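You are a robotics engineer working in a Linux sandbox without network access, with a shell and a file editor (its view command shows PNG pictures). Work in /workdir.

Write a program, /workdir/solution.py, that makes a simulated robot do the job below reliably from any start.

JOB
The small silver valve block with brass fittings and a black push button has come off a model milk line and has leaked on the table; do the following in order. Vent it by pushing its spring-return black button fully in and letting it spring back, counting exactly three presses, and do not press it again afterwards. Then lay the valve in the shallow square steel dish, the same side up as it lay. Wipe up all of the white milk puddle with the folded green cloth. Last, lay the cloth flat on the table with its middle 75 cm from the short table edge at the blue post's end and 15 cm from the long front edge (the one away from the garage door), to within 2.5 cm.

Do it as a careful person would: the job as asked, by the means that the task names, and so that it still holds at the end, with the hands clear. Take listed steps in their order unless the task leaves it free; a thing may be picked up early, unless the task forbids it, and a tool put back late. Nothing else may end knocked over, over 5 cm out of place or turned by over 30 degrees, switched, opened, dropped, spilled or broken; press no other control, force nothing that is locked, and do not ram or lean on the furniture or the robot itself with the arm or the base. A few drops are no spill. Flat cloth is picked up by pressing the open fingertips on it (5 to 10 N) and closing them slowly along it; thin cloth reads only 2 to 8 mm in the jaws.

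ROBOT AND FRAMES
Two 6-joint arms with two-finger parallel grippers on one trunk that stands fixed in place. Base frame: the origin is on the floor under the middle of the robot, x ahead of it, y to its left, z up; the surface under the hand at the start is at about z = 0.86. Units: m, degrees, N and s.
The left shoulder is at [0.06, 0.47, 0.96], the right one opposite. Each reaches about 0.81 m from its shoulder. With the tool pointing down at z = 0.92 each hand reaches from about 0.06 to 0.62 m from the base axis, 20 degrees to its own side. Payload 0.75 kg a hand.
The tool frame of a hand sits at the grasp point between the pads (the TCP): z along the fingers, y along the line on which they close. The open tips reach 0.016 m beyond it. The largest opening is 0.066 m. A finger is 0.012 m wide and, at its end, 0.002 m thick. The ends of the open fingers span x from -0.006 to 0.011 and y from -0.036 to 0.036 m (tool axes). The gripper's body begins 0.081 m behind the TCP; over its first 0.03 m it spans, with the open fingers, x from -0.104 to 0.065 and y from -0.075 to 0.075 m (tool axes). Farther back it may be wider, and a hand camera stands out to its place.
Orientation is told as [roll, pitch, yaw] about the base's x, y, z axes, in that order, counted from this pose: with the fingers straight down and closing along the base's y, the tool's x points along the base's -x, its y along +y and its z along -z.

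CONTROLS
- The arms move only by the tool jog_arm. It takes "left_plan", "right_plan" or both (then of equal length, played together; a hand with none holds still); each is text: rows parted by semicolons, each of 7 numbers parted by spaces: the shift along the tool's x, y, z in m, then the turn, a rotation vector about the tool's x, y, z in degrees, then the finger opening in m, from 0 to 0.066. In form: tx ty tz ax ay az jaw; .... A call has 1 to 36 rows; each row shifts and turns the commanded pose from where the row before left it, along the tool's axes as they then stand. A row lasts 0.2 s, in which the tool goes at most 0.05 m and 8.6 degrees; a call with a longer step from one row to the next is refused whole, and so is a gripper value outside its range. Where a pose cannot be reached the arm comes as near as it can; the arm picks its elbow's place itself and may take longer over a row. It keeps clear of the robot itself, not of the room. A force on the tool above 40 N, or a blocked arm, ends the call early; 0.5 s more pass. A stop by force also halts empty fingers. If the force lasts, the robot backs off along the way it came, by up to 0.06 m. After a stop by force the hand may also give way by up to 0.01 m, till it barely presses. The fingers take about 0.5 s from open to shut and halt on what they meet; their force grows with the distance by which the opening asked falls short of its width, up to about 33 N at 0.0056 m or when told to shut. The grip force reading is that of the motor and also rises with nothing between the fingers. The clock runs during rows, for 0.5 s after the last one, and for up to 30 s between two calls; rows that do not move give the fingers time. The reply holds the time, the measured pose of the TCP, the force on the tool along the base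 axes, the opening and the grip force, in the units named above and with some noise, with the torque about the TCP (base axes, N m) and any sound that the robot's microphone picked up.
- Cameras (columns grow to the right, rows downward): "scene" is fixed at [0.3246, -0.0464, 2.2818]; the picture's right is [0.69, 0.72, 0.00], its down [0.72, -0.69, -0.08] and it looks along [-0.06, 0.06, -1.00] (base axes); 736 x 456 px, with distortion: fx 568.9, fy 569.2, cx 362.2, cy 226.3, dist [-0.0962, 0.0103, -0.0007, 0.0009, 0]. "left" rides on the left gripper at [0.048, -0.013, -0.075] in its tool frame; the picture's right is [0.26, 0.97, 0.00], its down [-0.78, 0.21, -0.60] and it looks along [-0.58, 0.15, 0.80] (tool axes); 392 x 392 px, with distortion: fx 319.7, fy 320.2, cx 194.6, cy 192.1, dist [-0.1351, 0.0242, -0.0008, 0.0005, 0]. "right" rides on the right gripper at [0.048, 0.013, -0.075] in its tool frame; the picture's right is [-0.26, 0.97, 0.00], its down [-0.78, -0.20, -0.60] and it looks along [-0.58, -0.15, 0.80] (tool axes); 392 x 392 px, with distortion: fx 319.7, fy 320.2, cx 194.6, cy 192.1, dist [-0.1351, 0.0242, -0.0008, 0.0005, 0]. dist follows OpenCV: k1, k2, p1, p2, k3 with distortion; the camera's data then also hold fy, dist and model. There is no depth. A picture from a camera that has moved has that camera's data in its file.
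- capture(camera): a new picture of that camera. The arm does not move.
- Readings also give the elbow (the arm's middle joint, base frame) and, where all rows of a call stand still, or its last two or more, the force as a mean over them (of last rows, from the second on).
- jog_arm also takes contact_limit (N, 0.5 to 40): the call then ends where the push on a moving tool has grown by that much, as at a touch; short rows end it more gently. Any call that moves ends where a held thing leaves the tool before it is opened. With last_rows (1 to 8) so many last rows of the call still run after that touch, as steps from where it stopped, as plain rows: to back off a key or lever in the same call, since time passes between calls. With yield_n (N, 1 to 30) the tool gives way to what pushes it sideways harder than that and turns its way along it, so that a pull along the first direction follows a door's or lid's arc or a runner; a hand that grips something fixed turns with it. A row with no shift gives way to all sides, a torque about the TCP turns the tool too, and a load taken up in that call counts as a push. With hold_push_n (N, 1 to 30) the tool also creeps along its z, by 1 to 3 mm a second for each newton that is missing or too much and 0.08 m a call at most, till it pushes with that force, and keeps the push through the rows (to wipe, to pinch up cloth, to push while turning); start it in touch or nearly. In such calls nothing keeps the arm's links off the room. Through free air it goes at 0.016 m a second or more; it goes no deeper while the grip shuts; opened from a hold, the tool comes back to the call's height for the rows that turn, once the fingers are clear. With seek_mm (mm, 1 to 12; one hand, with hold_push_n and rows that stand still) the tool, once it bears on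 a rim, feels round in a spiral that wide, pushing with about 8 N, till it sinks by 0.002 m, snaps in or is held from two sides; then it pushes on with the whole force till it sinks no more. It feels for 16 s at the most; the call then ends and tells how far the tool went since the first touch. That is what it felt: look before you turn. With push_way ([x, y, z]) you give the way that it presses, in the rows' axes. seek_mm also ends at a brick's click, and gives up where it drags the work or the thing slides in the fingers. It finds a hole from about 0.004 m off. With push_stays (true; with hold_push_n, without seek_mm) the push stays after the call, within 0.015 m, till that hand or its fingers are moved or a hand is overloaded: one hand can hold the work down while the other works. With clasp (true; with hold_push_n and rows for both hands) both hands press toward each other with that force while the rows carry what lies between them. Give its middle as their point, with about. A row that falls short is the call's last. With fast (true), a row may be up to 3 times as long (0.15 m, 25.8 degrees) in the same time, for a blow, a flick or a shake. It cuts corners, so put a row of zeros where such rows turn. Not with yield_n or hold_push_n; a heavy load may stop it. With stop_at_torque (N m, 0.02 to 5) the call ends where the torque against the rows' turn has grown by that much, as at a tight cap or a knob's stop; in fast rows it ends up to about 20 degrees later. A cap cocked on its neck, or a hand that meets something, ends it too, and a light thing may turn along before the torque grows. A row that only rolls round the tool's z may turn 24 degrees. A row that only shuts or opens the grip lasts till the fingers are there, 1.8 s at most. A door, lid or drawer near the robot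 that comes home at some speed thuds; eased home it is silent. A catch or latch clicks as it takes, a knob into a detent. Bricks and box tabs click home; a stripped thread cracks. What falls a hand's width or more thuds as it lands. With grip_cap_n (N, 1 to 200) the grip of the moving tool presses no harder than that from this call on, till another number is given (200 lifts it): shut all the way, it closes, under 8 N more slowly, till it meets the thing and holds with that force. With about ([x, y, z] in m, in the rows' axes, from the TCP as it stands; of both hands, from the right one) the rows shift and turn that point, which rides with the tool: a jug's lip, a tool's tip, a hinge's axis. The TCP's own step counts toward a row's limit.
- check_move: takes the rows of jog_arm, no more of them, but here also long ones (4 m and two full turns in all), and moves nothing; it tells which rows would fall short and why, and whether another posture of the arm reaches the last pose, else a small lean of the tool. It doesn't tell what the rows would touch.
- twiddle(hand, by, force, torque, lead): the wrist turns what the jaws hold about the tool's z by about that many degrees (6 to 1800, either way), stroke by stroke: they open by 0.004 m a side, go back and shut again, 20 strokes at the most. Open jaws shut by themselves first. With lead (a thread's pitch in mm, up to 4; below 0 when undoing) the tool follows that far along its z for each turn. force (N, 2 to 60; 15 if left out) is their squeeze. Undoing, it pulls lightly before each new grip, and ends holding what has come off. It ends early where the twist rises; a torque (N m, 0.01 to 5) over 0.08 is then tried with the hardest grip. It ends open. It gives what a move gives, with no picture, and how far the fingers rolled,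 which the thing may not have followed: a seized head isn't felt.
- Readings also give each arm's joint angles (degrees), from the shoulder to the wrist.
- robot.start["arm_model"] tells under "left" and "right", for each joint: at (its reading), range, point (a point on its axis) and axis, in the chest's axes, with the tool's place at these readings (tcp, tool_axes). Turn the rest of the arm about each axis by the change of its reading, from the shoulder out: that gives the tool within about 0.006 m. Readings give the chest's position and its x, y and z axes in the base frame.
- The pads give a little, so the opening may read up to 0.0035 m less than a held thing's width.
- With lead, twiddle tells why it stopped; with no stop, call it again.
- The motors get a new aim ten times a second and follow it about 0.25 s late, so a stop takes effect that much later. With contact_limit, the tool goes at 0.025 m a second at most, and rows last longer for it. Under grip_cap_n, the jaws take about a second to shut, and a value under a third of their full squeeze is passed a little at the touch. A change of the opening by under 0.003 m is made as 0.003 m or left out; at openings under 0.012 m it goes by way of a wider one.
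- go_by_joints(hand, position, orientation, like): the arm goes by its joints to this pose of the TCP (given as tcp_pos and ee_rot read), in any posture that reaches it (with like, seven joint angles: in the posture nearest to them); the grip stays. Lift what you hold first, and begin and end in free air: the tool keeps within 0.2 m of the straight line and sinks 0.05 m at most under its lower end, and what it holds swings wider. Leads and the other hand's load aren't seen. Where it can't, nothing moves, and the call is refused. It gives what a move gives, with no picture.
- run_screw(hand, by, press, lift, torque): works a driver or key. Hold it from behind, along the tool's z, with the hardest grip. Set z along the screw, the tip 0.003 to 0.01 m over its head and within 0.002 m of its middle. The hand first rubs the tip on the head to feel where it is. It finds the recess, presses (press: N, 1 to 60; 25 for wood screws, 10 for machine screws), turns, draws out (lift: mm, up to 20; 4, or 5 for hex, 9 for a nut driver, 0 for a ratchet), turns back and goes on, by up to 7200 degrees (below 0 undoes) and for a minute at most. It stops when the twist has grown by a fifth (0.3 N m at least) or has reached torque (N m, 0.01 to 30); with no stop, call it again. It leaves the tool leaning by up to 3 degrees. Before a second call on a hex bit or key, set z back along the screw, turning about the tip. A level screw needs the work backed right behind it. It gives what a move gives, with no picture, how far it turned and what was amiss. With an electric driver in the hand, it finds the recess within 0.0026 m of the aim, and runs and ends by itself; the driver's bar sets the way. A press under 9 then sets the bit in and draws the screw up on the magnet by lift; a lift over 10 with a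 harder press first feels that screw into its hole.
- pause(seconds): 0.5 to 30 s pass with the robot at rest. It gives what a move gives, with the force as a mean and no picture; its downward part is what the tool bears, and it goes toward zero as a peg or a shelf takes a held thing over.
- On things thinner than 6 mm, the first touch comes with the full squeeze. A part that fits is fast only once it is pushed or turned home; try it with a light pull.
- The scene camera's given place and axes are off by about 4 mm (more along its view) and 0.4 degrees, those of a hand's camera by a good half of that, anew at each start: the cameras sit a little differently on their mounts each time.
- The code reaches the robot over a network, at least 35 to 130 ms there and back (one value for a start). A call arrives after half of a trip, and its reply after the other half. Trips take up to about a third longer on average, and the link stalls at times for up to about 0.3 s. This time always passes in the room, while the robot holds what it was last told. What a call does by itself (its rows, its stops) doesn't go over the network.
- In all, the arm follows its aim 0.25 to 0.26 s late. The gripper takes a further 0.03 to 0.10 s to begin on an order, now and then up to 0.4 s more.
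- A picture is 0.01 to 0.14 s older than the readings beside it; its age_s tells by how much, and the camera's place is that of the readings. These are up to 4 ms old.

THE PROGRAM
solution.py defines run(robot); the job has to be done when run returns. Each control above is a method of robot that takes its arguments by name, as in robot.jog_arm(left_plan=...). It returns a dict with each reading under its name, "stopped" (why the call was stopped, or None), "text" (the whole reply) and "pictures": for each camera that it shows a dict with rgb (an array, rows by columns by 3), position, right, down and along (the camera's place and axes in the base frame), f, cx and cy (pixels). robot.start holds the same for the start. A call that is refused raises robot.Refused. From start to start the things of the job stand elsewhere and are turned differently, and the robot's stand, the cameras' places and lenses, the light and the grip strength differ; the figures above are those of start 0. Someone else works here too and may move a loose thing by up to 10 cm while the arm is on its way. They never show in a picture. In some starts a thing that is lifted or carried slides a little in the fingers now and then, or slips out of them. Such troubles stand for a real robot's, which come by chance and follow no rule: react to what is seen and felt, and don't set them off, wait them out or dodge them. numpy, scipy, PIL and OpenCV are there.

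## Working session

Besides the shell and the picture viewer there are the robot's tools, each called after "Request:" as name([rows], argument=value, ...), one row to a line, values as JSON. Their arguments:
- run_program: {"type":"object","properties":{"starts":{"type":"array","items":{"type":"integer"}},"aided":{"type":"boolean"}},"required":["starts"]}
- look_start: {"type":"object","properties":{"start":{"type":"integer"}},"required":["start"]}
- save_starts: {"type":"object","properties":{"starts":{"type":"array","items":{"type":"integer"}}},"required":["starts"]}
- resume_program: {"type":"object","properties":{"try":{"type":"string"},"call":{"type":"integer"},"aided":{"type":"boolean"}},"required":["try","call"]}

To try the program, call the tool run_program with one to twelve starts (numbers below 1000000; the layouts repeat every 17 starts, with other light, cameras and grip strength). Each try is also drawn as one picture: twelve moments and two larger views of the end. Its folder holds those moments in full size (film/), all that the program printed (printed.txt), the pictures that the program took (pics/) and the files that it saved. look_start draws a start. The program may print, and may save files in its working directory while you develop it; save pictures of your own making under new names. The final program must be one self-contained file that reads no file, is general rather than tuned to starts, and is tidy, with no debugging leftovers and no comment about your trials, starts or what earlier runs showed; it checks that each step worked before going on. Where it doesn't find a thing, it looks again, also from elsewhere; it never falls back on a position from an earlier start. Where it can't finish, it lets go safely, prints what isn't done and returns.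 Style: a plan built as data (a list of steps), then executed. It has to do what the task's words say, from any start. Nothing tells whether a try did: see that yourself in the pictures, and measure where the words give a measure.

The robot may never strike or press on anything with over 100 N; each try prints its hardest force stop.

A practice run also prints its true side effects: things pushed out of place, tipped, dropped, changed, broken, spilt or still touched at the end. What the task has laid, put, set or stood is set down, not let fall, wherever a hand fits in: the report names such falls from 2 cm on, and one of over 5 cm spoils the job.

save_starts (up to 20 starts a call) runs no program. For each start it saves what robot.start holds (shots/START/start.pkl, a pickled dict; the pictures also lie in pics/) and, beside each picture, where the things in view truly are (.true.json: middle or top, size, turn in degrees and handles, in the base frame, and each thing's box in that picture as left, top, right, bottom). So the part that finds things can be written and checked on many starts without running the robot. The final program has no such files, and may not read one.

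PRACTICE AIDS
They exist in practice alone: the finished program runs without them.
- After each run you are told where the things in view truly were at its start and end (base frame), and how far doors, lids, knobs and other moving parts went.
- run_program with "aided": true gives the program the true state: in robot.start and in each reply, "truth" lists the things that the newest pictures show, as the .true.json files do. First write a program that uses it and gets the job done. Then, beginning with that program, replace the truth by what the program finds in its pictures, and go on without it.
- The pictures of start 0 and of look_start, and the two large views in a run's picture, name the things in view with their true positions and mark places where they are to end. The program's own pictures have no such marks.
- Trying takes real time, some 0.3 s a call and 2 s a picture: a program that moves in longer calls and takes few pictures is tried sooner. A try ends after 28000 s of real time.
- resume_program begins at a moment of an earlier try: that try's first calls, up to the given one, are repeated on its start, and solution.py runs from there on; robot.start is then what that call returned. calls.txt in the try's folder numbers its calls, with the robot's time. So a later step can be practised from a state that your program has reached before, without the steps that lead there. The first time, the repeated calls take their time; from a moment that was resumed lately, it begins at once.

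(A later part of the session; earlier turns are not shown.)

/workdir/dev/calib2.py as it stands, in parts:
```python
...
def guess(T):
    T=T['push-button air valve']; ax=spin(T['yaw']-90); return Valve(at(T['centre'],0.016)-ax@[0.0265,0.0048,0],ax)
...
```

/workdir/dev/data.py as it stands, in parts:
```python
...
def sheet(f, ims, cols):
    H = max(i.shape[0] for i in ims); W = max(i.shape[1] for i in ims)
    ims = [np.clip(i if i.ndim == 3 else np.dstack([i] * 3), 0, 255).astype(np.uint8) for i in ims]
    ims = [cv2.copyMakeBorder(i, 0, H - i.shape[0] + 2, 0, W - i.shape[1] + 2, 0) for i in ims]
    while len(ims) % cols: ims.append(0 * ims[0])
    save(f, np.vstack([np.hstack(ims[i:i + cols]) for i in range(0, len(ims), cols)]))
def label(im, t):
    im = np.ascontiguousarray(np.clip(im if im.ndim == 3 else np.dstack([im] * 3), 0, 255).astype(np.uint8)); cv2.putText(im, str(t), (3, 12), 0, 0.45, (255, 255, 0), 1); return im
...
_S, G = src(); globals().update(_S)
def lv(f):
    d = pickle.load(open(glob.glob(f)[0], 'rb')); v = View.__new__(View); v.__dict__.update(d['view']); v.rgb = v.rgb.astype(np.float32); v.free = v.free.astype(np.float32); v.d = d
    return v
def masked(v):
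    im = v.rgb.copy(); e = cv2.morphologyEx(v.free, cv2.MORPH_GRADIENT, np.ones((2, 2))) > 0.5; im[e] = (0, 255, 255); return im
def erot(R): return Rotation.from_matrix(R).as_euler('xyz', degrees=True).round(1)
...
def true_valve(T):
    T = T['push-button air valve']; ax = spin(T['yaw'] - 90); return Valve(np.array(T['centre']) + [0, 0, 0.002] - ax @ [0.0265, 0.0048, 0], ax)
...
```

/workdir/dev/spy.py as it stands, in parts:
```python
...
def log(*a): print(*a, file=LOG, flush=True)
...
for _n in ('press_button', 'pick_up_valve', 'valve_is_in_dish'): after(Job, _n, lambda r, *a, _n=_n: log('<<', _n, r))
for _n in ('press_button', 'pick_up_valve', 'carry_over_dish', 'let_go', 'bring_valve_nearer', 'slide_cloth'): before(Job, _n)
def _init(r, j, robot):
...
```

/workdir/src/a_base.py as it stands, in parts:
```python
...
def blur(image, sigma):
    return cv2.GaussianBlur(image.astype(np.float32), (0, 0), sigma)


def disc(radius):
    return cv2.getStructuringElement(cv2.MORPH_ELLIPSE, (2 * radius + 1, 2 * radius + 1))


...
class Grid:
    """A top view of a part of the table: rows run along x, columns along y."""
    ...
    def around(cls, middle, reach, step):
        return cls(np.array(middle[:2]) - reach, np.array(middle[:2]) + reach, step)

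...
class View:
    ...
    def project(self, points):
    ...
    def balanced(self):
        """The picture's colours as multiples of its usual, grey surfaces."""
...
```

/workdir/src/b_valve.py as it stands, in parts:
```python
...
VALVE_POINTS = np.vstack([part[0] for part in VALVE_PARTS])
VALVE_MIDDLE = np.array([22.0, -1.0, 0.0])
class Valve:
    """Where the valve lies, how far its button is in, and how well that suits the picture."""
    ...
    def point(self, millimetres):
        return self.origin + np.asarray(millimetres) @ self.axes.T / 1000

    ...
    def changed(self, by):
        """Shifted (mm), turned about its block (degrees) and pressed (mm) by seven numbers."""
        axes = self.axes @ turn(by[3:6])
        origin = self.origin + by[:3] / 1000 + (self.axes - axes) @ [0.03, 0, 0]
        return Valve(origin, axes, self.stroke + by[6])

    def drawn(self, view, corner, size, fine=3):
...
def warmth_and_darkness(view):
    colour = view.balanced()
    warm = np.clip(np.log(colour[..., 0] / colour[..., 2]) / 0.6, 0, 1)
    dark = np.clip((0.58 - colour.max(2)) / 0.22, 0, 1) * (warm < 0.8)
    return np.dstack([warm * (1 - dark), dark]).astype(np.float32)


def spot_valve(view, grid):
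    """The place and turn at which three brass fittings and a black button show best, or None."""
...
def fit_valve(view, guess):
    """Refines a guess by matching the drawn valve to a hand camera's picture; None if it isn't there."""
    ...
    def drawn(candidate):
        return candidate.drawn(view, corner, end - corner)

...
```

View /tmp/a.png

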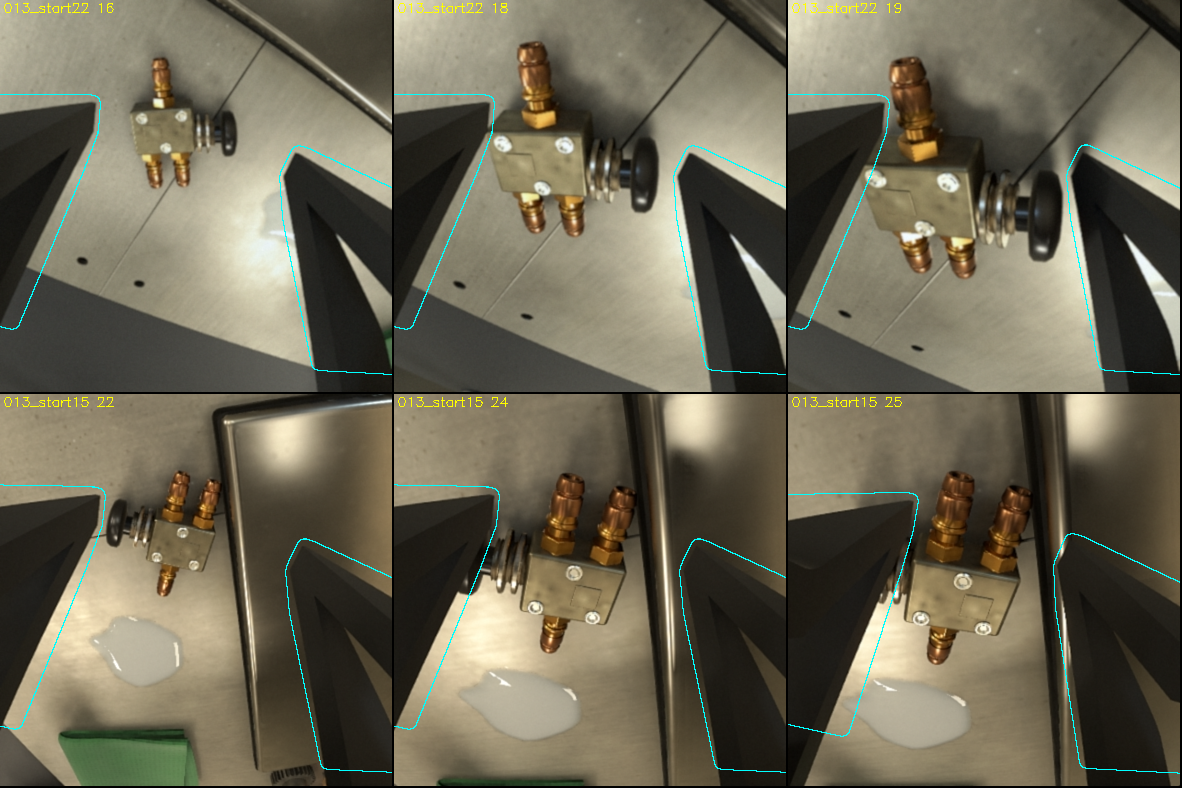

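```bash
cd /workdir && awk '/^PRESS/{n++} n<2' runs/013_start22/log.txt | tr -s ' ' | cut -c1-200 | awk '/press_button/{p=1} p' | head -70
```

```text
>> press_button 28.7
 mv l 30.4 n 3 push None [ 256.9 509.2 1200.3] [ -7.7 37.5 -128.4] lag [ 0.3 4.3 -0.9] F [ 6.1 -4.5 9.6] w 0.0661 0.0 q [101.2, -40.6, 108.0, -113.7] -102
 mv l 34.0 n 15 push None [429.7 150.9 981.5] [ -0.5 0.4 -144.2] lag [ 0.6 -3.4 7.6] F [-16.3 15. -7.7] w 0.0661 0.1 q [66.2, -0.5, 87.0, -103.2] -103
 mv l 34.9 n 2 push None [429.9 142.7 986.9] [ 0. -0.3 -145. ] lag [ 0.7 -2.8 6.7] F [-17.8 15.5 -7.2] w 0.0661 0.1 q [63.6, 0.3, 88.2, -103.6] -104
 valve 2 True [389. 119. 876.] [ -7.3 1.2 -36.5] stroke -0.8 match 0.83 pad [ 40.4 30.6 115.8] [ -1.1 6.9 -108.7] ([0.404, 0.121, 0.874], 54.0, 0, -0.0) w 0.0661
 mv l 37.2 n 7 push None [419.4 127.2 919.8] [ 1.5 -6.9 -145.7] lag [-0.8 -1.1 2. ] F [ 2.5 -3.1 5.9] w 0.0661 0.1 q [72.4, 7.3, 77.1, -106.5] -105
 mv l 38.2 n 2 push None [418.6 129.6 912.1] [ 1.6 -7.4 -145.8] lag [-1.1 -2.1 0.9] F [ 3.3 -3.6 6. ] w 0.0661 0.1 q [74.0, 7.7, 75.7, -107.2] -105
 valve 3 True [395. 121. 878.] [ -6.2 0.9 -35.9] stroke -1.2 match 0.87 pad [36.3 18.5 36. ] [ 0.4 -1.3 -109.8] ([0.404, 0.121, 0.874], 54.0, 0, -0.0) w 0.0661
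 mv l 39.7 n 2 push None [421.7 131.7 909.1] [ 0.6 -6.5 -145. ] lag [ 1.6 -3.4 5.3] F [-16.2 12.6 -3.1] w 0.0661 0.1 q [73.0, 6.6, 76.4, -106.1] -105
 mv l 40.8 n 2 push None [423.8 132.2 910. ] [ 0.6 -6. -144.6] lag [ 2.2 -5.7 8.6] F [-12.7 10.6 -1.2] w 0.0661 0.1 q [72.7, 6.0, 76.4, -105.6] -104
 mv l 41.7 n 2 push None [425.8 129. 914. ] [ 1.4 -6.1 -144.5] lag [ 0.9 -4.8 7.9] F [-14.7 12.7 -2.9] w 0.0661 0.0 q [71.9, 6.4, 76.4, -105.5] -104
 valve 4 True [395. 121. 878.] [ -6.3 1.6 -35.8] stroke -1.1 match 0.87 pad [42.5 22.1 38.9] [ 1.1 0.3 -108.8] ([0.404, 0.121, 0.874], 54.0, 0, -0.0) w 0.0661
 mv l 43.4 n 3 push None [425.9 129. 914. ] [ 1.4 -6.1 -144.6] lag [ 0.8 -4.8 7.9] F [-15.3 13. -2.6] w 0.0661 0.1 q [71.9, 6.4, 76.4, -105.5] -104
 mv l 45.1 n 5 push None [425. 125.7 893.5] [ 1.5 -6.1 -145. ] lag [-2.2 -2.9 1.4] F [ 4. -2.2 5.3] w 0.0661 0.0 q [73.6, 6.5, 73.3, -106.0] -104
 mv l 46.5 n 4 push None [421.6 127.3 882.7] [ 0.5 -6.6 -144.8] lag [-1.7 -2.6 1.8] F [ 3.2 -2.4 7.2] w 0.0661 0.1 q [74.6, 6.8, 72.7, -106.0] -104
 valve 5 True [398. 122. 879.] [ -5.8 1.5 -35.7] stroke -1.5 match 0.87 pad [39.5 19.5 6.1] [ 0.2 -0.7 -109.1] ([0.404, 0.121, 0.874], 54.0, 0, -0.0) w 0.0661
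 mv l 48.1 n 2 push None [421.5 129.3 881. ] [ 0. -6.3 -144.9] lag [ 0.9 -2.7 5. ] F [-9.9 7.6 -0.4] w 0.0661 0.0 q [74.5, 6.3, 73.0, -106.0] -104
 mv l 49.1 n 2 push None [422.3 130.2 881.1] [ -0.2 -6.1 -144.6] lag [ 3.1 -4. 8.1] F [-15.5 12.7 -2.1] w 0.0661 0.0 q [74.4, 6.1, 73.2, -105.7] -104
 mv l 50.1 n 2 push None [425.3 127.9 884.2] [ 0.5 -5.9 -144.5] lag [ 2.2 -2.9 8.1] F [-7.7 7.9 1. ] w 0.0661 0.0 q [73.7, 6.1, 73.1, -105.6] -104
 mv l 51.0 n 2 push None [425.8 128.5 884.3] [ 0.5 -6. -144.6] lag [ 0.9 -2.5 8. ] F [-12.1 9.5 -1.7] w 0.0661 0.1 q [73.7, 6.2, 73.2, -105.8] -104
 mv l 52.0 n 2 push None [425.7 128.5 884.3] [ 0.5 -6. -144.6] lag [-0.4 -2.1 7.9] F [ 2.1 -2.3 2.5] w 0.0661 0.1 q [73.7, 6.2, 73.2, -105.8] -104
 mv l 53.0 n 2 push None [424. 130. 881.6] [ 0.2 -6.1 -144.5] lag [ 0.1 -3.1 10.4] F [ 8.7 -8.4 2.7] w 0.0661 0.1 q [74.3, 6.2, 73.0, -105.8] -104
 mv l 54.0 n 2 push None [424.1 130.1 881.6] [ 0.2 -6.1 -144.5] lag [ 0.4 -4.3 13. ] F [-4.7 5. -3.1] w 0.0661 0.2 q [74.3, 6.1, 73.0, -105.8] -104
 mv l 54.9 n 2 push None [424.1 130.1 881.6] [ 0.2 -6.1 -144.5] lag [ 0.8 -5.4 15.6] F [ 3.1 -1.7 -0.7] w 0.0661 0.1 q [74.3, 6.2, 73.0, -105.8] -104
 mv l 55.9 n 2 push None [424. 128.5 883.6] [ 0.2 -6.1 -144.6] lag [ 1.2 -5. 16.2] F [-9.7 8.7 -5.4] w 0.0661 0.1 q [73.9, 6.2, 73.3, -105.6] -104
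 valve 6 True [397. 122. 878.] [ -6.1 1.2 -35.5] stroke -1.3 match 0.87 pad [41.1 21.8 7.4] [ -0.5 0. -109. ] ([0.404, 0.121, 0.874], 54.0, 0, -0.0) w 0.0661
TEXT 59.1 heard: click
 mv l 59.1 n 10 push None [424. 128.4 883.7] [ 0.2 -6. -144.5] lag [ 1.2 -4.9 16.1] F [-8.7 7.9 0.1] w 0.0496 33.0 q [73.9, 6.1, 73.3, -105.6] -104
 valve 7 True [397. 121. 877.] [ -7.4 5.5 -40.3] stroke 3.4 match 0.85 pad [38.4 23.6 11. ] [ 3.8 2.4 -104.7] ([0.405, 0.12, 0.874], 50.0, 0, 0.004) w 0.0496
 mv l 61.0 n 3 push None [424.1 128.4 883.8] [ 0.2 -6. -144.5] lag [ 1.1 -4.9 16. ] F [-7.8 7.3 -4.7] w 0.0661 0.0 q [73.8, 6.1, 73.3, -105.5] -104
 valve 8 True [392. 126. 878.] [ -7. 1.9 -44.3] stroke -1.5 match 0.88 pad [44.2 25. 9.3] [ 0.9 1.1 -100.4] ([0.4, 0.125, 0.874], 45.0, 0, -0.0) w 0.0661
<< press_button 1
PRESS 1 looks 7 pad [41.1 21.8 7.4] [ -0.5 0. -109. ] in (0, 0.004) stroke 4.7 w 0.0496 33.0 turn -104.7 -100.4 pic 7
>> press_button 61.0
 mv l 63.4 n 6 push None [424. 126.2 923.7] [ -0.8 -6.4 -144.4] lag [ 1.2 -2.7 26.6] F [-2. 2.3 -9.5] w 0.0661 0.0 q [67.9, 6.0, 81.3, -104.5] -103
 mv l 64.6 n 3 push None [424. 126.2 923.7] [ -0.8 -6.4 -144.4] lag [ 1.2 -2.7 26.6] F [-1.3 2.3 -9.2] w 0.0661 0.1 q [67.9, 6.0, 81.3, -104.5] -103
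 mv l 66.1 n 5 push None [430. 140.8 993.2] [ 0.3 -0.4 -153.4] lag [-1.1 0.6 25.3] F [-1.5 1.8 -8.9] w 0.0661 0.0 q [62.2, 0.4, 89.3, -112.0] -112
 valve 9 True [384. 123. 876.] [ -7.7 4.4 -45.4] stroke -0.3 match 0.81 pad [ 34.5 30.9 123.5] [ 2.1 8.2 -108.1] ([0.4, 0.125, 0.874], 45.0, 0, -0.0) w 0.0661
 mv l 68.7 n 8 push None [415.2 128.3 936.6] [ 0.6 -7.4 -154.1] lag [-0.7 -0.5 2.5] F [ 3.7 -2.9 6.6] w 0.0661 0.0 q [69.2, 7.1, 82.3, -114.2] -113
 mv l 70.3 n 5 push None [413.8 129.1 911.4] [ -1.8 -8.9 -154.3] lag [ 1.4 -2.8 4.5] F [-16.6 13.1 -1.5] w 0.0661 0.0 q [69.1, 7.4, 82.3, -114.9] -113
 mv l 71.2 n 2 push None [416.3 127.3 909.7] [ -1.9 -8.7 -154. ] lag [ 0.9 -3.3 4.3] F [-10. 9.6 0.1] w 0.0661 0.1 q [68.3, 7.3, 82.4, -114.5] -113
 valve 10 True [390. 125. 878.] [ -7.8 3.2 -44.5] stroke -1.0 match 0.85 pad [38.5 17.2 34.9] [ -1.3 -0.4 -109.8] ([0.4, 0.124, 0.874], 45.0, 0, -0.0) w 0.0661
 mv l 72.7 n 2 push None [422. 128.7 908.7] [ -1.1 -8.4 -153.4] lag [ 0.6 -2.3 7.5] F [-2. 1.4 0.9] w 0.0661 0.1 q [68.3, 7.3, 81.6, -114.5] -113
 valve 11 True [390. 125. 878.] [ -7.8 3.3 -44.5] stroke -1.0 match 0.85 pad [41.7 22.2 34.9] [ -0.5 -0.1 -109.2] ([0.4, 0.124, 0.874], 45.0, 0, -0.0) w 0.0661
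 mv l 74.4 n 3 push None [422. 128.7 908.7] [ -1.1 -8.4 -153.4] lag [ 0.6 -2.3 7.5] F [-1.7 1.2 1.4] w 0.0661 0.0 q [68.3, 7.3, 81.6, -114.5] -113
 mv l 76.0 n 5 push None [420.2 128.7 889.9] [ -0.1 -8.3 -152.9] lag [-1.8 -3.1 3.7] F [ 5.4 -4. 4.9] w 0.0661 0.0 q [72.0, 7.8, 76.7, -114.5] -113
 mv l 77.0 n 2 push None [418.2 127.4 884.4] [ 0. -8.2 -153.2] lag [-2.2 -2.7 1.4] F [ 4. -2.1 6.2] w 0.0661 0.1 q [72.8, 7.8, 75.7, -114.7] -113
 mv l 77.9 n 2 push None [416.9 128.6 880.5] [ -0.7 -8.5 -153.3] lag [-1.3 -3.5 3. ] F [-10.3 9.1 0.7] w 0.0661 0.1 q [72.8, 7.7, 76.1, -114.8] -113
 valve 12 True [393. 126. 879.] [ -6.3 2.6 -44.4] stroke -1.8 match 0.88 pad [38.9 20. 4.1] [ -0.3 -1.7 -109. ] ([0.4, 0.124, 0.874], 45.0, 0, -0.0) w 0.0661
 mv l 79.4 n 2 push None [417. 128.4 880.1] [ -1.1 -7.4 -153.5] lag [ 1.7 -2.6 6.9] F [ 2.6 -3.8 6.9] w 0.0655 0.1 q [72.8, 6.6, 75.9, -114.3] -112
 mv l 80.4 n 2 push None [420.4 128. 879.8] [ -0.5 -6.8 -153.4] lag [ 1.5 -1.7 10.7] F [ 4.5 -5.2 1. ] w 0.0661 0.1 q [72.8, 6.2, 75.1, -114.2] -112
 mv l 81.4 n 2 push None [420.6 128.1 879.7] [ -0.6 -6.7 -153.1] lag [ 1.1 -1. 14.6] F [ 9.4 -9.5 0. ] w 0.0661 0.1 q [72.8, 6.2, 75.1, -113.9] -112
 mv l 82.3 n 2 push None [420.3 129.1 879.7] [ -0.7 -6.8 -153.1] lag [ 1. -1.2 18.6] F [10.6 -9.8 -1.7] w 0.0661 0.0 q [72.8, 6.2, 75.3, -113.9] -112
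 mv l 83.3 n 2 push None [419.7 129.6 879.9] [ -1. -6.9 -153. ] lag [ 1.5 -1.9 22.3] F [10.1 -8.7 -3.8] w 0.0661 0.0 q [72.8, 6.2, 75.6, -113.9] -112
 mv l 84.3 n 2 push None [420.3 129.6 882.8] [ -0.6 -6.9 -153.1] lag [ 1.3 -2.6 23.2] F [ 15.8 -14.2 -2.9] w 0.0661 0.1 q [72.8, 6.3, 75.6, -114.0] -112
 valve 13 True [392. 126. 878.] [ -6.9 2.6 -44.2] stroke -1.5 match 0.88 pad [40.8 23.2 8. ] [ -0.2 0.4 -109. ] ([0.4, 0.124, 0.874], 45.0, 0, -0.0) w 0.0661
TEXT 87.7 heard: click
 mv l 87.7 n 10 push None [420.7 130.6 883.2] [ -0.7 -6.9 -153.1] lag [ 0.9 -3.6 22.8] F [ 8.1 -7.4 0.4] w 0.0482 33.2 q [72.8, 6.3, 75.7, -114.1] -112
 valve 14 True [390. 128. 875.] [-10. 1.8 -50.9] stroke 0.5 match 0.83 pad [39.9 25.5 12.5] [ -1. 3.1 -102.4] ([0.4, 0.126, 0.874], 39.0, 0, 0.004) w 0.0482
 mv l 89.5 n 3 push None [420.7 130.5 883.2] [ -0.7 -7. -153.1] lag [ 0.9 -3.5 22.8] F [ 9.1 -7.4 -4.9] w 0.0661 0.0 q [72.8, 6.3, 75.7, -114.1] -112
 valve 15 True [388. 134. 879.] [ -6.5 5.4 -55.6] stroke -0.4 match 0.87 pad [43.5 26.1 9.2] [ 3.9 0.1 -98.1] ([0.395, 0.131, 0.874], 34.0, 0, -0.0) w 0.0661
<< press_button 1
```

```bash
cd /workdir && cat dev/data.py && cat > dev/ov.py <<'E'
import sys; sys.path.insert(0,'dev')
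from data import *
# usage: ov.py run:n,n  -> picture, maps, model
ims=[]
for a in sys.argv[1:]:
    r,ns=a.split(':')
    for n in ns.split(','):
        v=lv('runs/%s/v%03d_*'%(r,int(n)))
        g=spot_valve(v,Grid.around(v.position,0.18,0.002)) or true_valve(v)
        f=fit_valve(v,g); f=fit_valve(v,Valve(f.origin,f.axes))
        m=warmth_and_darkness(v); d=f.drawn(v,np.zeros(2,int),np.array([392,392]))
        def c(x): return (np.dstack([x[...,0],x[...,0]*0.6,x[...,1]])*255).astype(np.uint8)
        ims+=[label(masked(v),r+' '+n),c(m),label(c(d),str(erot(f.axes))+' %.1f %.2f'%(f.stroke,f.match))]
sheet('/tmp/a.png',ims,3)
E
python3 dev/ov.py 013_start22:11,18,15
```

```text
import pickle, json, glob, numpy as np, cv2
np.set_printoptions(precision=4, suppress=True, linewidth=190)
def shot(s):
    d = pickle.load(open(f'shots/{s}/start.pkl', 'rb'))
    T = {}
    for k in (s, s % 17, s % 17 + 17):
        for cam in ('left', 'right', 'scene'):
            t = json.load(open(f'shots/{k}/pics/000_{cam}.true.json')); t = t if isinstance(t, list) else t.get('things', t)
            for x in t: T.setdefault(x['name'], x)
    return d['pictures']['scene'], T
def save(f, im): cv2.imwrite(f, cv2.cvtColor(np.clip(im, 0, 255).astype(np.uint8), cv2.COLOR_RGB2BGR))
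def sheet(f, ims, cols):
    H = max(i.shape[0] for i in ims); W = max(i.shape[1] for i in ims)
    ims = [np.clip(i if i.ndim == 3 else np.dstack([i] * 3), 0, 255).astype(np.uint8) for i in ims]
    ims = [cv2.copyMakeBorder(i, 0, H - i.shape[0] + 2, 0, W - i.shape[1] + 2, 0) for i in ims]
    while len(ims) % cols: ims.append(0 * ims[0])
    save(f, np.vstack([np.hstack(ims[i:i + cols]) for i in range(0, len(ims), cols)]))
def label(im, t):
    im = np.ascontiguousarray(np.clip(im if im.ndim == 3 else np.dstack([im] * 3), 0, 255).astype(np.uint8)); cv2.putText(im, str(t), (3, 12), 0, 0.45, (255, 255, 0), 1); return im
def src():
    g = {'__name__': 'data'}
    for f in 'a_base b_valve c_find d_job'.split(): exec(compile(open(f'/workdir/src/{f}.py').read(), f, 'exec'), g)
    return {k: v for k, v in g.items() if not k.startswith('__')}, g
_S, G = src(); globals().update(_S)
def lv(f):
    d = pickle.load(open(glob.glob(f)[0], 'rb')); v = View.__new__(View); v.__dict__.update(d['view']); v.rgb = v.rgb.astype(np.float32); v.free = v.free.astype(np.float32); v.d = d
    return v
def masked(v):
    im = v.rgb.copy(); e = cv2.morphologyEx(v.free, cv2.MORPH_GRADIENT, np.ones((2, 2))) > 0.5; im[e] = (0, 255, 255); return im
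def erot(R): return Rotation.from_matrix(R).as_euler('xyz', degrees=True).round(1)
def draw_dish(im, v, d, col=(255, 0, 0)):
    for a, z, _ in DISH_BORDERS:
        P = d.origin + np.array([[a, a, z], [a, -a, z], [-a, -a, z], [-a, a, z], [a, a, z]]) @ d.axes.T
        for u in v.project(np.vstack([np.linspace(p, q, 12) for p, q in zip(P, P[1:])])): cv2.circle(im, tuple(int(k) for k in np.round(u)), 1, col, -1)
    return im
def true_valve(T):
    T = T['push-button air valve']; ax = spin(T['yaw'] - 90); return Valve(np.array(T['centre']) + [0, 0, 0.002] - ax @ [0.0265, 0.0048, 0], ax)
def true_dish(T):
    T = T['square weighing dish']; return Dish(at(T['centre'], 0), spin(T['yaw']), 1)Traceback (most recent call last):
  File "/workdir/dev/ov.py", line 9, in <module>
    g=spot_valve(v,Grid.around(v.position,0.18,0.002)) or true_valve(v)
                               ^^^^^^^^^^
AttributeError: 'View' object has no attribute 'position'
```

View /tmp/a.png

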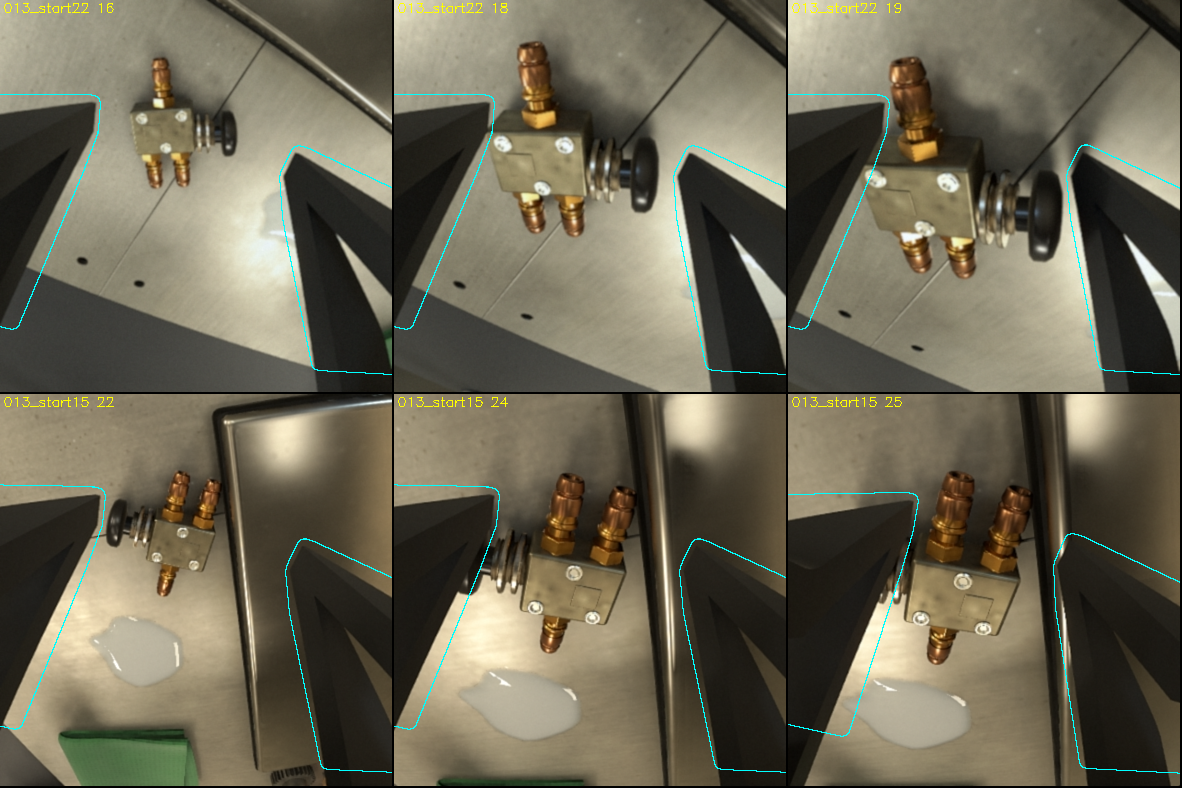

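```bash
cd /workdir && sed -i "s/v.position/v.d['position']/; s/true_valve(v)/true_valve(v.d['T'])/" dev/ov.py && python3 dev/ov.py 013_start22:11,18,15
```

```text
(no output)
```

View /tmp/a.png

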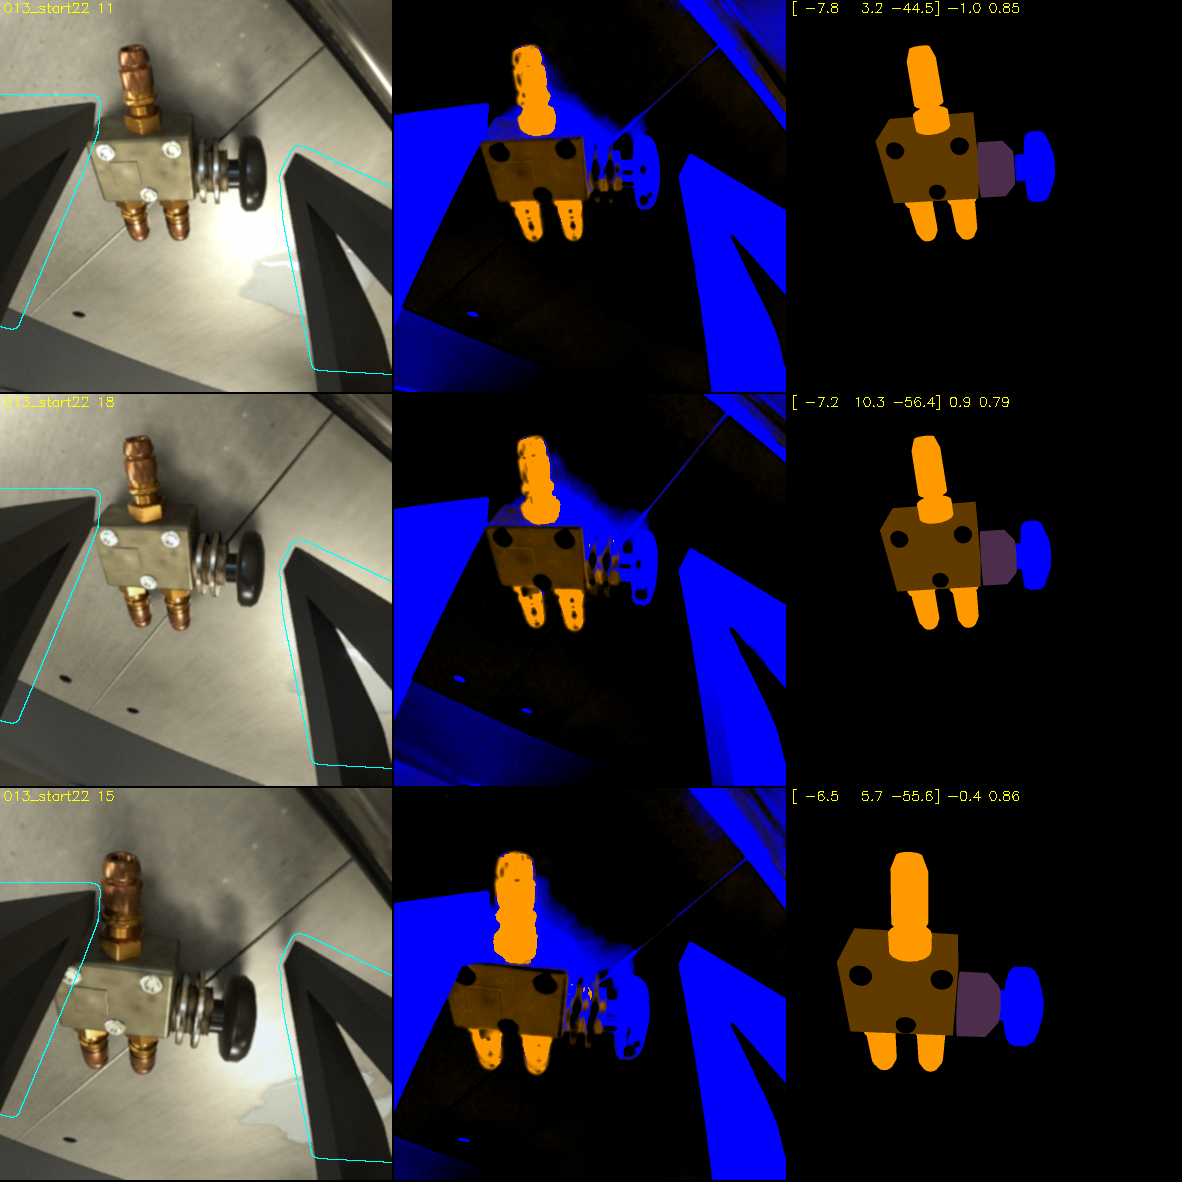

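```bash
cd /workdir && ls runs; nproc; cat > dev/fitset.py <<'E'
import sys,re; sys.path.insert(0,'dev')
from data import *
from multiprocessing import Pool
def cases(pat):
    out=[]
    for d in sorted(glob.glob(pat)):
        seen=set()
        for l in open(d+'/log.txt'):
            if 'carry_over_dish' in l: break
            m=re.match(r'\s+valve (\d+) True \[(.*?)\] \[(.*?)\] stroke (\S+) match (\S+) pad \[(.*?)\] \[(.*?)\] (.*) w (\S+)',l)
            if not m: continue
            f=lambda s: np.array(s.split(),float)
            tv=eval(m[8]); 
            if tv is None: continue
            key=(tuple(tv[0]),tv[1],round(f(m[6])[2]/20),round(float(m[9]),2))
            if key in seen: continue
            seen.add(key)
            out.append(dict(d=d,n=int(m[1]),mid=f(m[2])/1000,e=f(m[3]),pad=f(m[6]),rel=f(m[7]),tv=tv,w=float(m[9])))
    return out
def load(c):
    v=lv('%s/v%03d_*'%(c['d'],c['n'])); ax=Rotation.from_euler('xyz',c['e'],degrees=True).as_matrix()
    return v,Valve(c['mid']-ax@VALVE_MIDDLE/1000,ax)
def one(c):
    cv2.setNumThreads(1)
    v,g=load(c); g=Valve(g.origin,g.axes).changed(np.array([2,-2,1,0,0,1,0.])); f=G['fit_valve'](v,g)
    return f and (f.axes,f.stroke,f.match,f.middle)
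def report(cs,verbose=False):
    with Pool(8) as p: R=p.map(one,cs)
    allp=[];allr=[];s0=[];s1=[]
    for d in sorted({c['d'] for c in cs}):
        X=[(c,r) for c,r in zip(cs,R) if c['d']==d and r]
        F=[(c,r) for c,r in X if c['w']>0.0505 and c['tv'][2]==0]
        if len(F)<3: continue
        n=np.median([r[0][:,2] for c,r in F],0)
        e=np.degrees([(r[0].T@n)[:2] for c,r in F]); allp+=list(e[:,0]); allr+=list(e[:,1])
        a=[r[1] for c,r in F if c['rel'][2]<0]; b=[r[1] for c,r in X if c['tv'][3]>0.0035]; s0+=a; s1+=b
        if verbose: print(d,'pitch',e[:,0].round(0).astype(int),'free',np.round([min(a),max(a)],1) if a else '','in',np.round(b,1))
    print('n',len(cs),'fail',sum(r is None for r in R),'pitch sd %.2f max %.1f roll sd %.2f max %.1f'%(np.std(allp),np.abs(allp).max(),np.std(allr),np.abs(allr).max()),'free %.1f±%.1f in %.1f±%.1f'%(np.mean(s0),np.std(s0),np.mean(s1),np.std(s1)))
    return R
if __name__=='__main__':
    report(cases('runs/01[0-9]_*')+cases('runs/00[6-9]_*'),True)
E
time OMP_NUM_THREADS=1 OPENBLAS_NUM_THREADS=1 python3 dev/fitset.py
```

```text
002_start1
003_start0
004_start0
005_start0
007_start0
008_start0
009_start1
009_start5
010_start18
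010_start22
010_start6
011_start0
012_start0
013_start10
013_start13
013_start15
013_start22
013_start24
013_start6
2Traceback (most recent call last):
  File "/workdir/dev/fitset.py", line 41, in <module>
    report(cases('runs/01[0-9]_*')+cases('runs/00[6-9]_*'),True)
           ~~~~~^^^^^^^^^^^^^^^^^^
  File "/workdir/dev/fitset.py", line 8, in cases
    for l in open(d+'/log.txt'):
             ~~~~^^^^^^^^^^^^^^
FileNotFoundError: [Errno 2] No such file or directory: 'runs/010_start18/log.txt'

real	0m0.326s
user	0m0.297s
sys	0m0.028s
```

```bash
cd /workdir && ls runs/010_start18 runs/011_start0| head -20; sed -i "s/report(cases('runs\/01\[0-9\]_\*')+cases('runs\/00\[6-9\]_\*'),True)/report(cases(sys.argv[1]),True)/; s/Pool(8)/Pool(2)/" dev/fitset.py; time OMP_NUM_THREADS=1 OPENBLAS_NUM_THREADS=1 python3 dev/fitset.py 'runs/01[23]_*'
```

```text
runs/010_start18:
calls.txt
film
film.png
moves.txt
pics
printed.txt
s00_left.pkl
s01_scene.pkl
s02_left.pkl
s03_left.pkl
s04_left.pkl
s05_left.pkl
s06_left.pkl
s07_left.pkl
s08_left.pkl
s09_left.pkl
s10_left.pkl
s11_left.pkl
s12_left.pkl
runs/012_start0 pitch [  0   1   1   1   0   0   0   0   0   0  -3 -10  -5] free [-1.1  0.2] in [0.5 0.5 0.4]
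runs/013_start10 pitch [-2  1  1  1  1  0  1  1  0  0  1  0 -5 -5 -5] free [-1.1  0.2] in [0.5 0.5 0.5]
runs/013_start13 pitch [ 0  2  2  1  1  0  1  0  1  1 -1 -6 -5 -5] free [-1.4  0. ] in [0.4 0.4 0.4]
runs/013_start15 pitch [ 1  3  3 -2 -5 -3 -4 -8 -6  1  1  1  1  0] free [-0.3  2.2] in [5.1 5.8 4.2]
runs/013_start22 pitch [ 7  7  7  6  2  4  5  0 -4 -5  0 -4 -3 -1 -1 -4 -4  1 -1 -3  2  0 -4  2] free [-1.8  0.9] in [0.3 4.1]
runs/013_start24 pitch [ 0  2  0  3  1  0 -1 -1 -1 -6  0  0  0  0  0  0  0  1  1] free [-1.4  1.2] in [0.4 0.4 0.4]
runs/013_start6 pitch [ 1 -4  0 -1  1 -3 -1  1 -3  1 -1 -1 -1] free [0.  0.6] in [5.9 6.1 5. ]
n 139 fail 0 pitch sd 2.86 max 9.7 roll sd 0.96 max 2.7 free -0.1±0.8 in 2.1±2.3
real	0m25.624s
user	0m49.561s
sys	0m0.675s
```

```bash
cd /workdir && cat > dev/fit2.py <<'E'
from fitset import *
P=dict(mode='old',dw=1.0,ww=1.0,warm='old',sig=2.0)
def fit2(view, guess):
    pixels = view.project(guess.point(VALVE_POINTS))
    corner = np.maximum(pixels.min(0).astype(int) - 40, 0)
    end = np.minimum(pixels.max(0).astype(int) + 40, view.free.shape[::-1])
    window = np.s_[corner[1]:end[1], corner[0]:end[0]]
    seen, free = warmth_and_darkness(view)[window].copy(), view.free[window]
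    colour=view.balanced()[window]; level=colour.mean(2)
    if P['warm']=='pure': seen[...,0]=np.clip(np.log(colour[..., 0] / colour[..., 2]) / 0.6, 0, 1)
    per_mm = view.focal[0] / np.linalg.norm(guess.origin - view.eye) / 1000
    nudges = np.diag([0.4, 0.4, 0.7, 1.0, 1.0, 0.7, 0.5]) * max(1.0, 2 / per_mm)
    valve, moved = guess, np.zeros(7)
    def drawn(candidate): return candidate.drawn(view, corner, end - corner)
    button = drawn(guess)[..., 1] > 0.7
    hidden = 300.0 * (free[button].sum() <= 0.5 * button.sum())*P.get('hid',1)
    for width, stiffness in [(3.0, 3.0)] * 4 + [(1.5, 0.5)] * 4 + [(0.6, 0.1)] * P.get('n',5):
        D=drawn(valve)
        near = cv2.dilate((D > 0.1).astype(np.uint8), disc(int(per_mm * (1 + 3 * width))))
        weight = near * free[..., None]
        if width<1:
            weight=weight*[P['ww'],P['dw']]
        if width<1 and P['mode']=='mat':
            b=D[...,1]>0.7; r=max(1,int(per_mm*P.get('gap',0.7)))
            ins=cv2.erode(b.astype(np.uint8),disc(r))*free
            out=(1-cv2.dilate((D.max(2)>0.1).astype(np.uint8),disc(r)))*free
            s=per_mm*P['sig']
            fg=blur(level*ins,s)/(blur(ins,s)+1e-6); bg=blur(level*out,s)/(blur(out,s)+1e-6)
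            seen[...,1]=np.clip((bg-level)/np.maximum(bg-fg,0.1),0,1)
            nuts=cv2.dilate((D[...,0]>0.05).astype(np.uint8),disc(int(per_mm*P.get('nut',2))))
            weight[...,1]=P['dw']*free*(1-nuts)*cv2.dilate(b.astype(np.uint8),disc(int(per_mm*1.5)))*(1-cv2.erode(b.astype(np.uint8),disc(int(per_mm*1.5))))*np.clip((bg-fg)/0.4,0,1)
        def soft(difference): return blur(difference * weight, max(1.0, width * per_mm))[::2, ::2].ravel()
        slopes = np.column_stack([soft(drawn(valve.changed(n)) - drawn(valve.changed(-n))) / (2 * n.sum()) for n in nudges]).astype(float)
        prior = stiffness * np.diag([0.001, 0.001, 0.01, 0.1, 0.3*P.get('pp',1) + hidden, 0.001, 0.5 + hidden])
        change = np.linalg.solve(slopes.T @ slopes + prior, slopes.T @ soft(seen - D) - prior @ moved)
        change = np.clip(change, -6, 6)
        valve, moved = valve.changed(change), moved + change
    valve.match=1; valve.dbg=(seen,weight,drawn(valve))
    return valve
G['fit_valve']=fit2
if __name__=='__main__':
    cs=cases('runs/01[23]_*'); P0=dict(P)
    for a in sys.argv[1:]:
        P.clear(); P.update(P0); P.update(eval('dict(%s)'%a)); print(a); report(cs,P.get('v'))
E
cd /workdir; export OMP_NUM_THREADS=1 OPENBLAS_NUM_THREADS=1; python3 dev/fit2.py "mode='mat',v=1" "mode='mat',warm='pure',v=1" "dw=0,warm='pure',v=1,pp=0.1,hid=0" "dw=0,pp=0.1,hid=0"
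```

```text
mode='mat',v=1
runs/012_start0 pitch [  1   0   1   0   0   0   0   0   0   0  -1 -11  -6] free [-1.  -0.3] in [0.1 0.1 0.1]
runs/013_start10 pitch [ 0  1  0  0  0  0  1  0  0  0  0  0 -3 -6 -6] free [-1.  -0.4] in [0.1 0.2 0.2]
runs/013_start13 pitch [ 1  2  1  1  0  0  1  0  1  0  0 -4 -7 -7] free [-1.2 -0.6] in [0.1 0.2 0.2]
runs/013_start15 pitch [ 2  3  2  2 -3 -1 -1 -6 -2  1  1  1 -1  1] free [-0.3  0.9] in [4.7 5.4 3.2]
runs/013_start22 pitch [ 5  4  4  3  3  3  3  1 -2 -3  0 -1 -2 -2 -1 -2 -2  0  0 -2  1  2 -1  1] free [-1.4 -0. ] in [0.1 3.4]
runs/013_start24 pitch [ 0  1  1  1  1  1  0  0  0 -1  1  1  0 -4 -4  0  0 -2 -2] free [-1.  0.] in [0. 0. 0.]
runs/013_start6 pitch [ 2 -3  2  1  0 -2  2  0  0  2  0 -3 -3] free [-1.1 -0.1] in [5.2 3.2 2.9]
n 139 fail 0 pitch sd 2.41 max 11.1 roll sd 0.67 max 2.0 free -0.6±0.4 in 1.5±2.0
mode='mat',warm='pure',v=1
runs/012_start0 pitch [  1   0   0   0   0   0   0   0   0  -1  -2 -11  -6] free [-0.7 -0.1] in [0.1 0.1 0.1]
runs/013_start10 pitch [ 0  1  0  0  0  1  1  0  0 -1  0  0 -3 -5 -5] free [-0.7 -0.1] in [0.1 0.2 0.2]
runs/013_start13 pitch [ 1  2  1  1  0  0  0  0  1  0  0 -4 -6 -6] free [-0.8 -0.4] in [0.1 0.1 0.2]
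runs/013_start15 pitch [ 2  3  3  1 -3 -1 -3 -7 -3  0  0  3  0  2] free [0.1 1.5] in [5.2 5.9 3.7]
runs/013_start22 pitch [ 4  4  4  3  3  3  3  0 -2 -1  0 -1 -1 -1  0 -2  0  0 -1  0  1  2 -2  2] free [-0.9  0.8] in [0.1 5.3]
runs/013_start24 pitch [ 0  1  1  2  1  0  0 -2 -1 -5  1  0  0 -3 -3  0  1 -1 -1] free [-0.6  0.6] in [0. 0. 0.]
runs/013_start6 pitch [ 2 -2  1  1  0 -1  1  0  0  2 -1 -3 -3] free [-0.8  0.2] in [5.9 4.3 3.1]
n 139 fail 0 pitch sd 2.37 max 10.8 roll sd 0.86 max 3.1 free -0.2±0.5 in 1.7±2.3
dw=0,warm='pure',v=1,pp=0.1,hid=0
runs/012_start0 pitch [-1  1  2  0  2  2  0  0  1  0 -2 -4  3] free [0. 0.] in [0. 0. 0.]
runs/013_start10 pitch [-1  2  2  2  1  2  1  1 -1 -3  0  0 -3 -2 -2] free [0. 0.] in [0. 0. 0.]
runs/013_start13 pitch [ 2  1  2  1 -2  2 -1  0  2 -1  1 -6 -5 -6] free [0. 0.] in [0. 0. 0.]
runs/013_start15 pitch [ 2  2  3  0 -3  0 -3 -7 -2 -4 -4  5  3  1] free [0. 0.] in [0. 0. 0.]
runs/013_start22 pitch [ 0  0  2  1 -1  2  2 -1 -2  0  1 -2  0  0  0 -2  0  1 -3 -1  2 -2  0  2] free [-0.1  0.4] in [0. 0.]
runs/013_start24 pitch [ 2  2 -2  2  2  0 -5 -1  0 -4  3 -3  0  0  3  0  0  1  3] free [0. 0.] in [0. 0. 0.]
runs/013_start6 pitch [ 1 -1  1  1  0 -1  1  0  1  2  0 -4 -1] free [0. 0.] in [0. 0. 0.]
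n 139 fail 0 pitch sd 2.14 max 7.0 roll sd 0.87 max 3.3 free 0.0±0.0 in 0.0±0.0
dw=0,pp=0.1,hid=0
n 139 fail 0 pitch sd 1.40 max 6.0 roll sd 0.71 max 1.9 free 0.0±0.1 in 0.0±0.0
```

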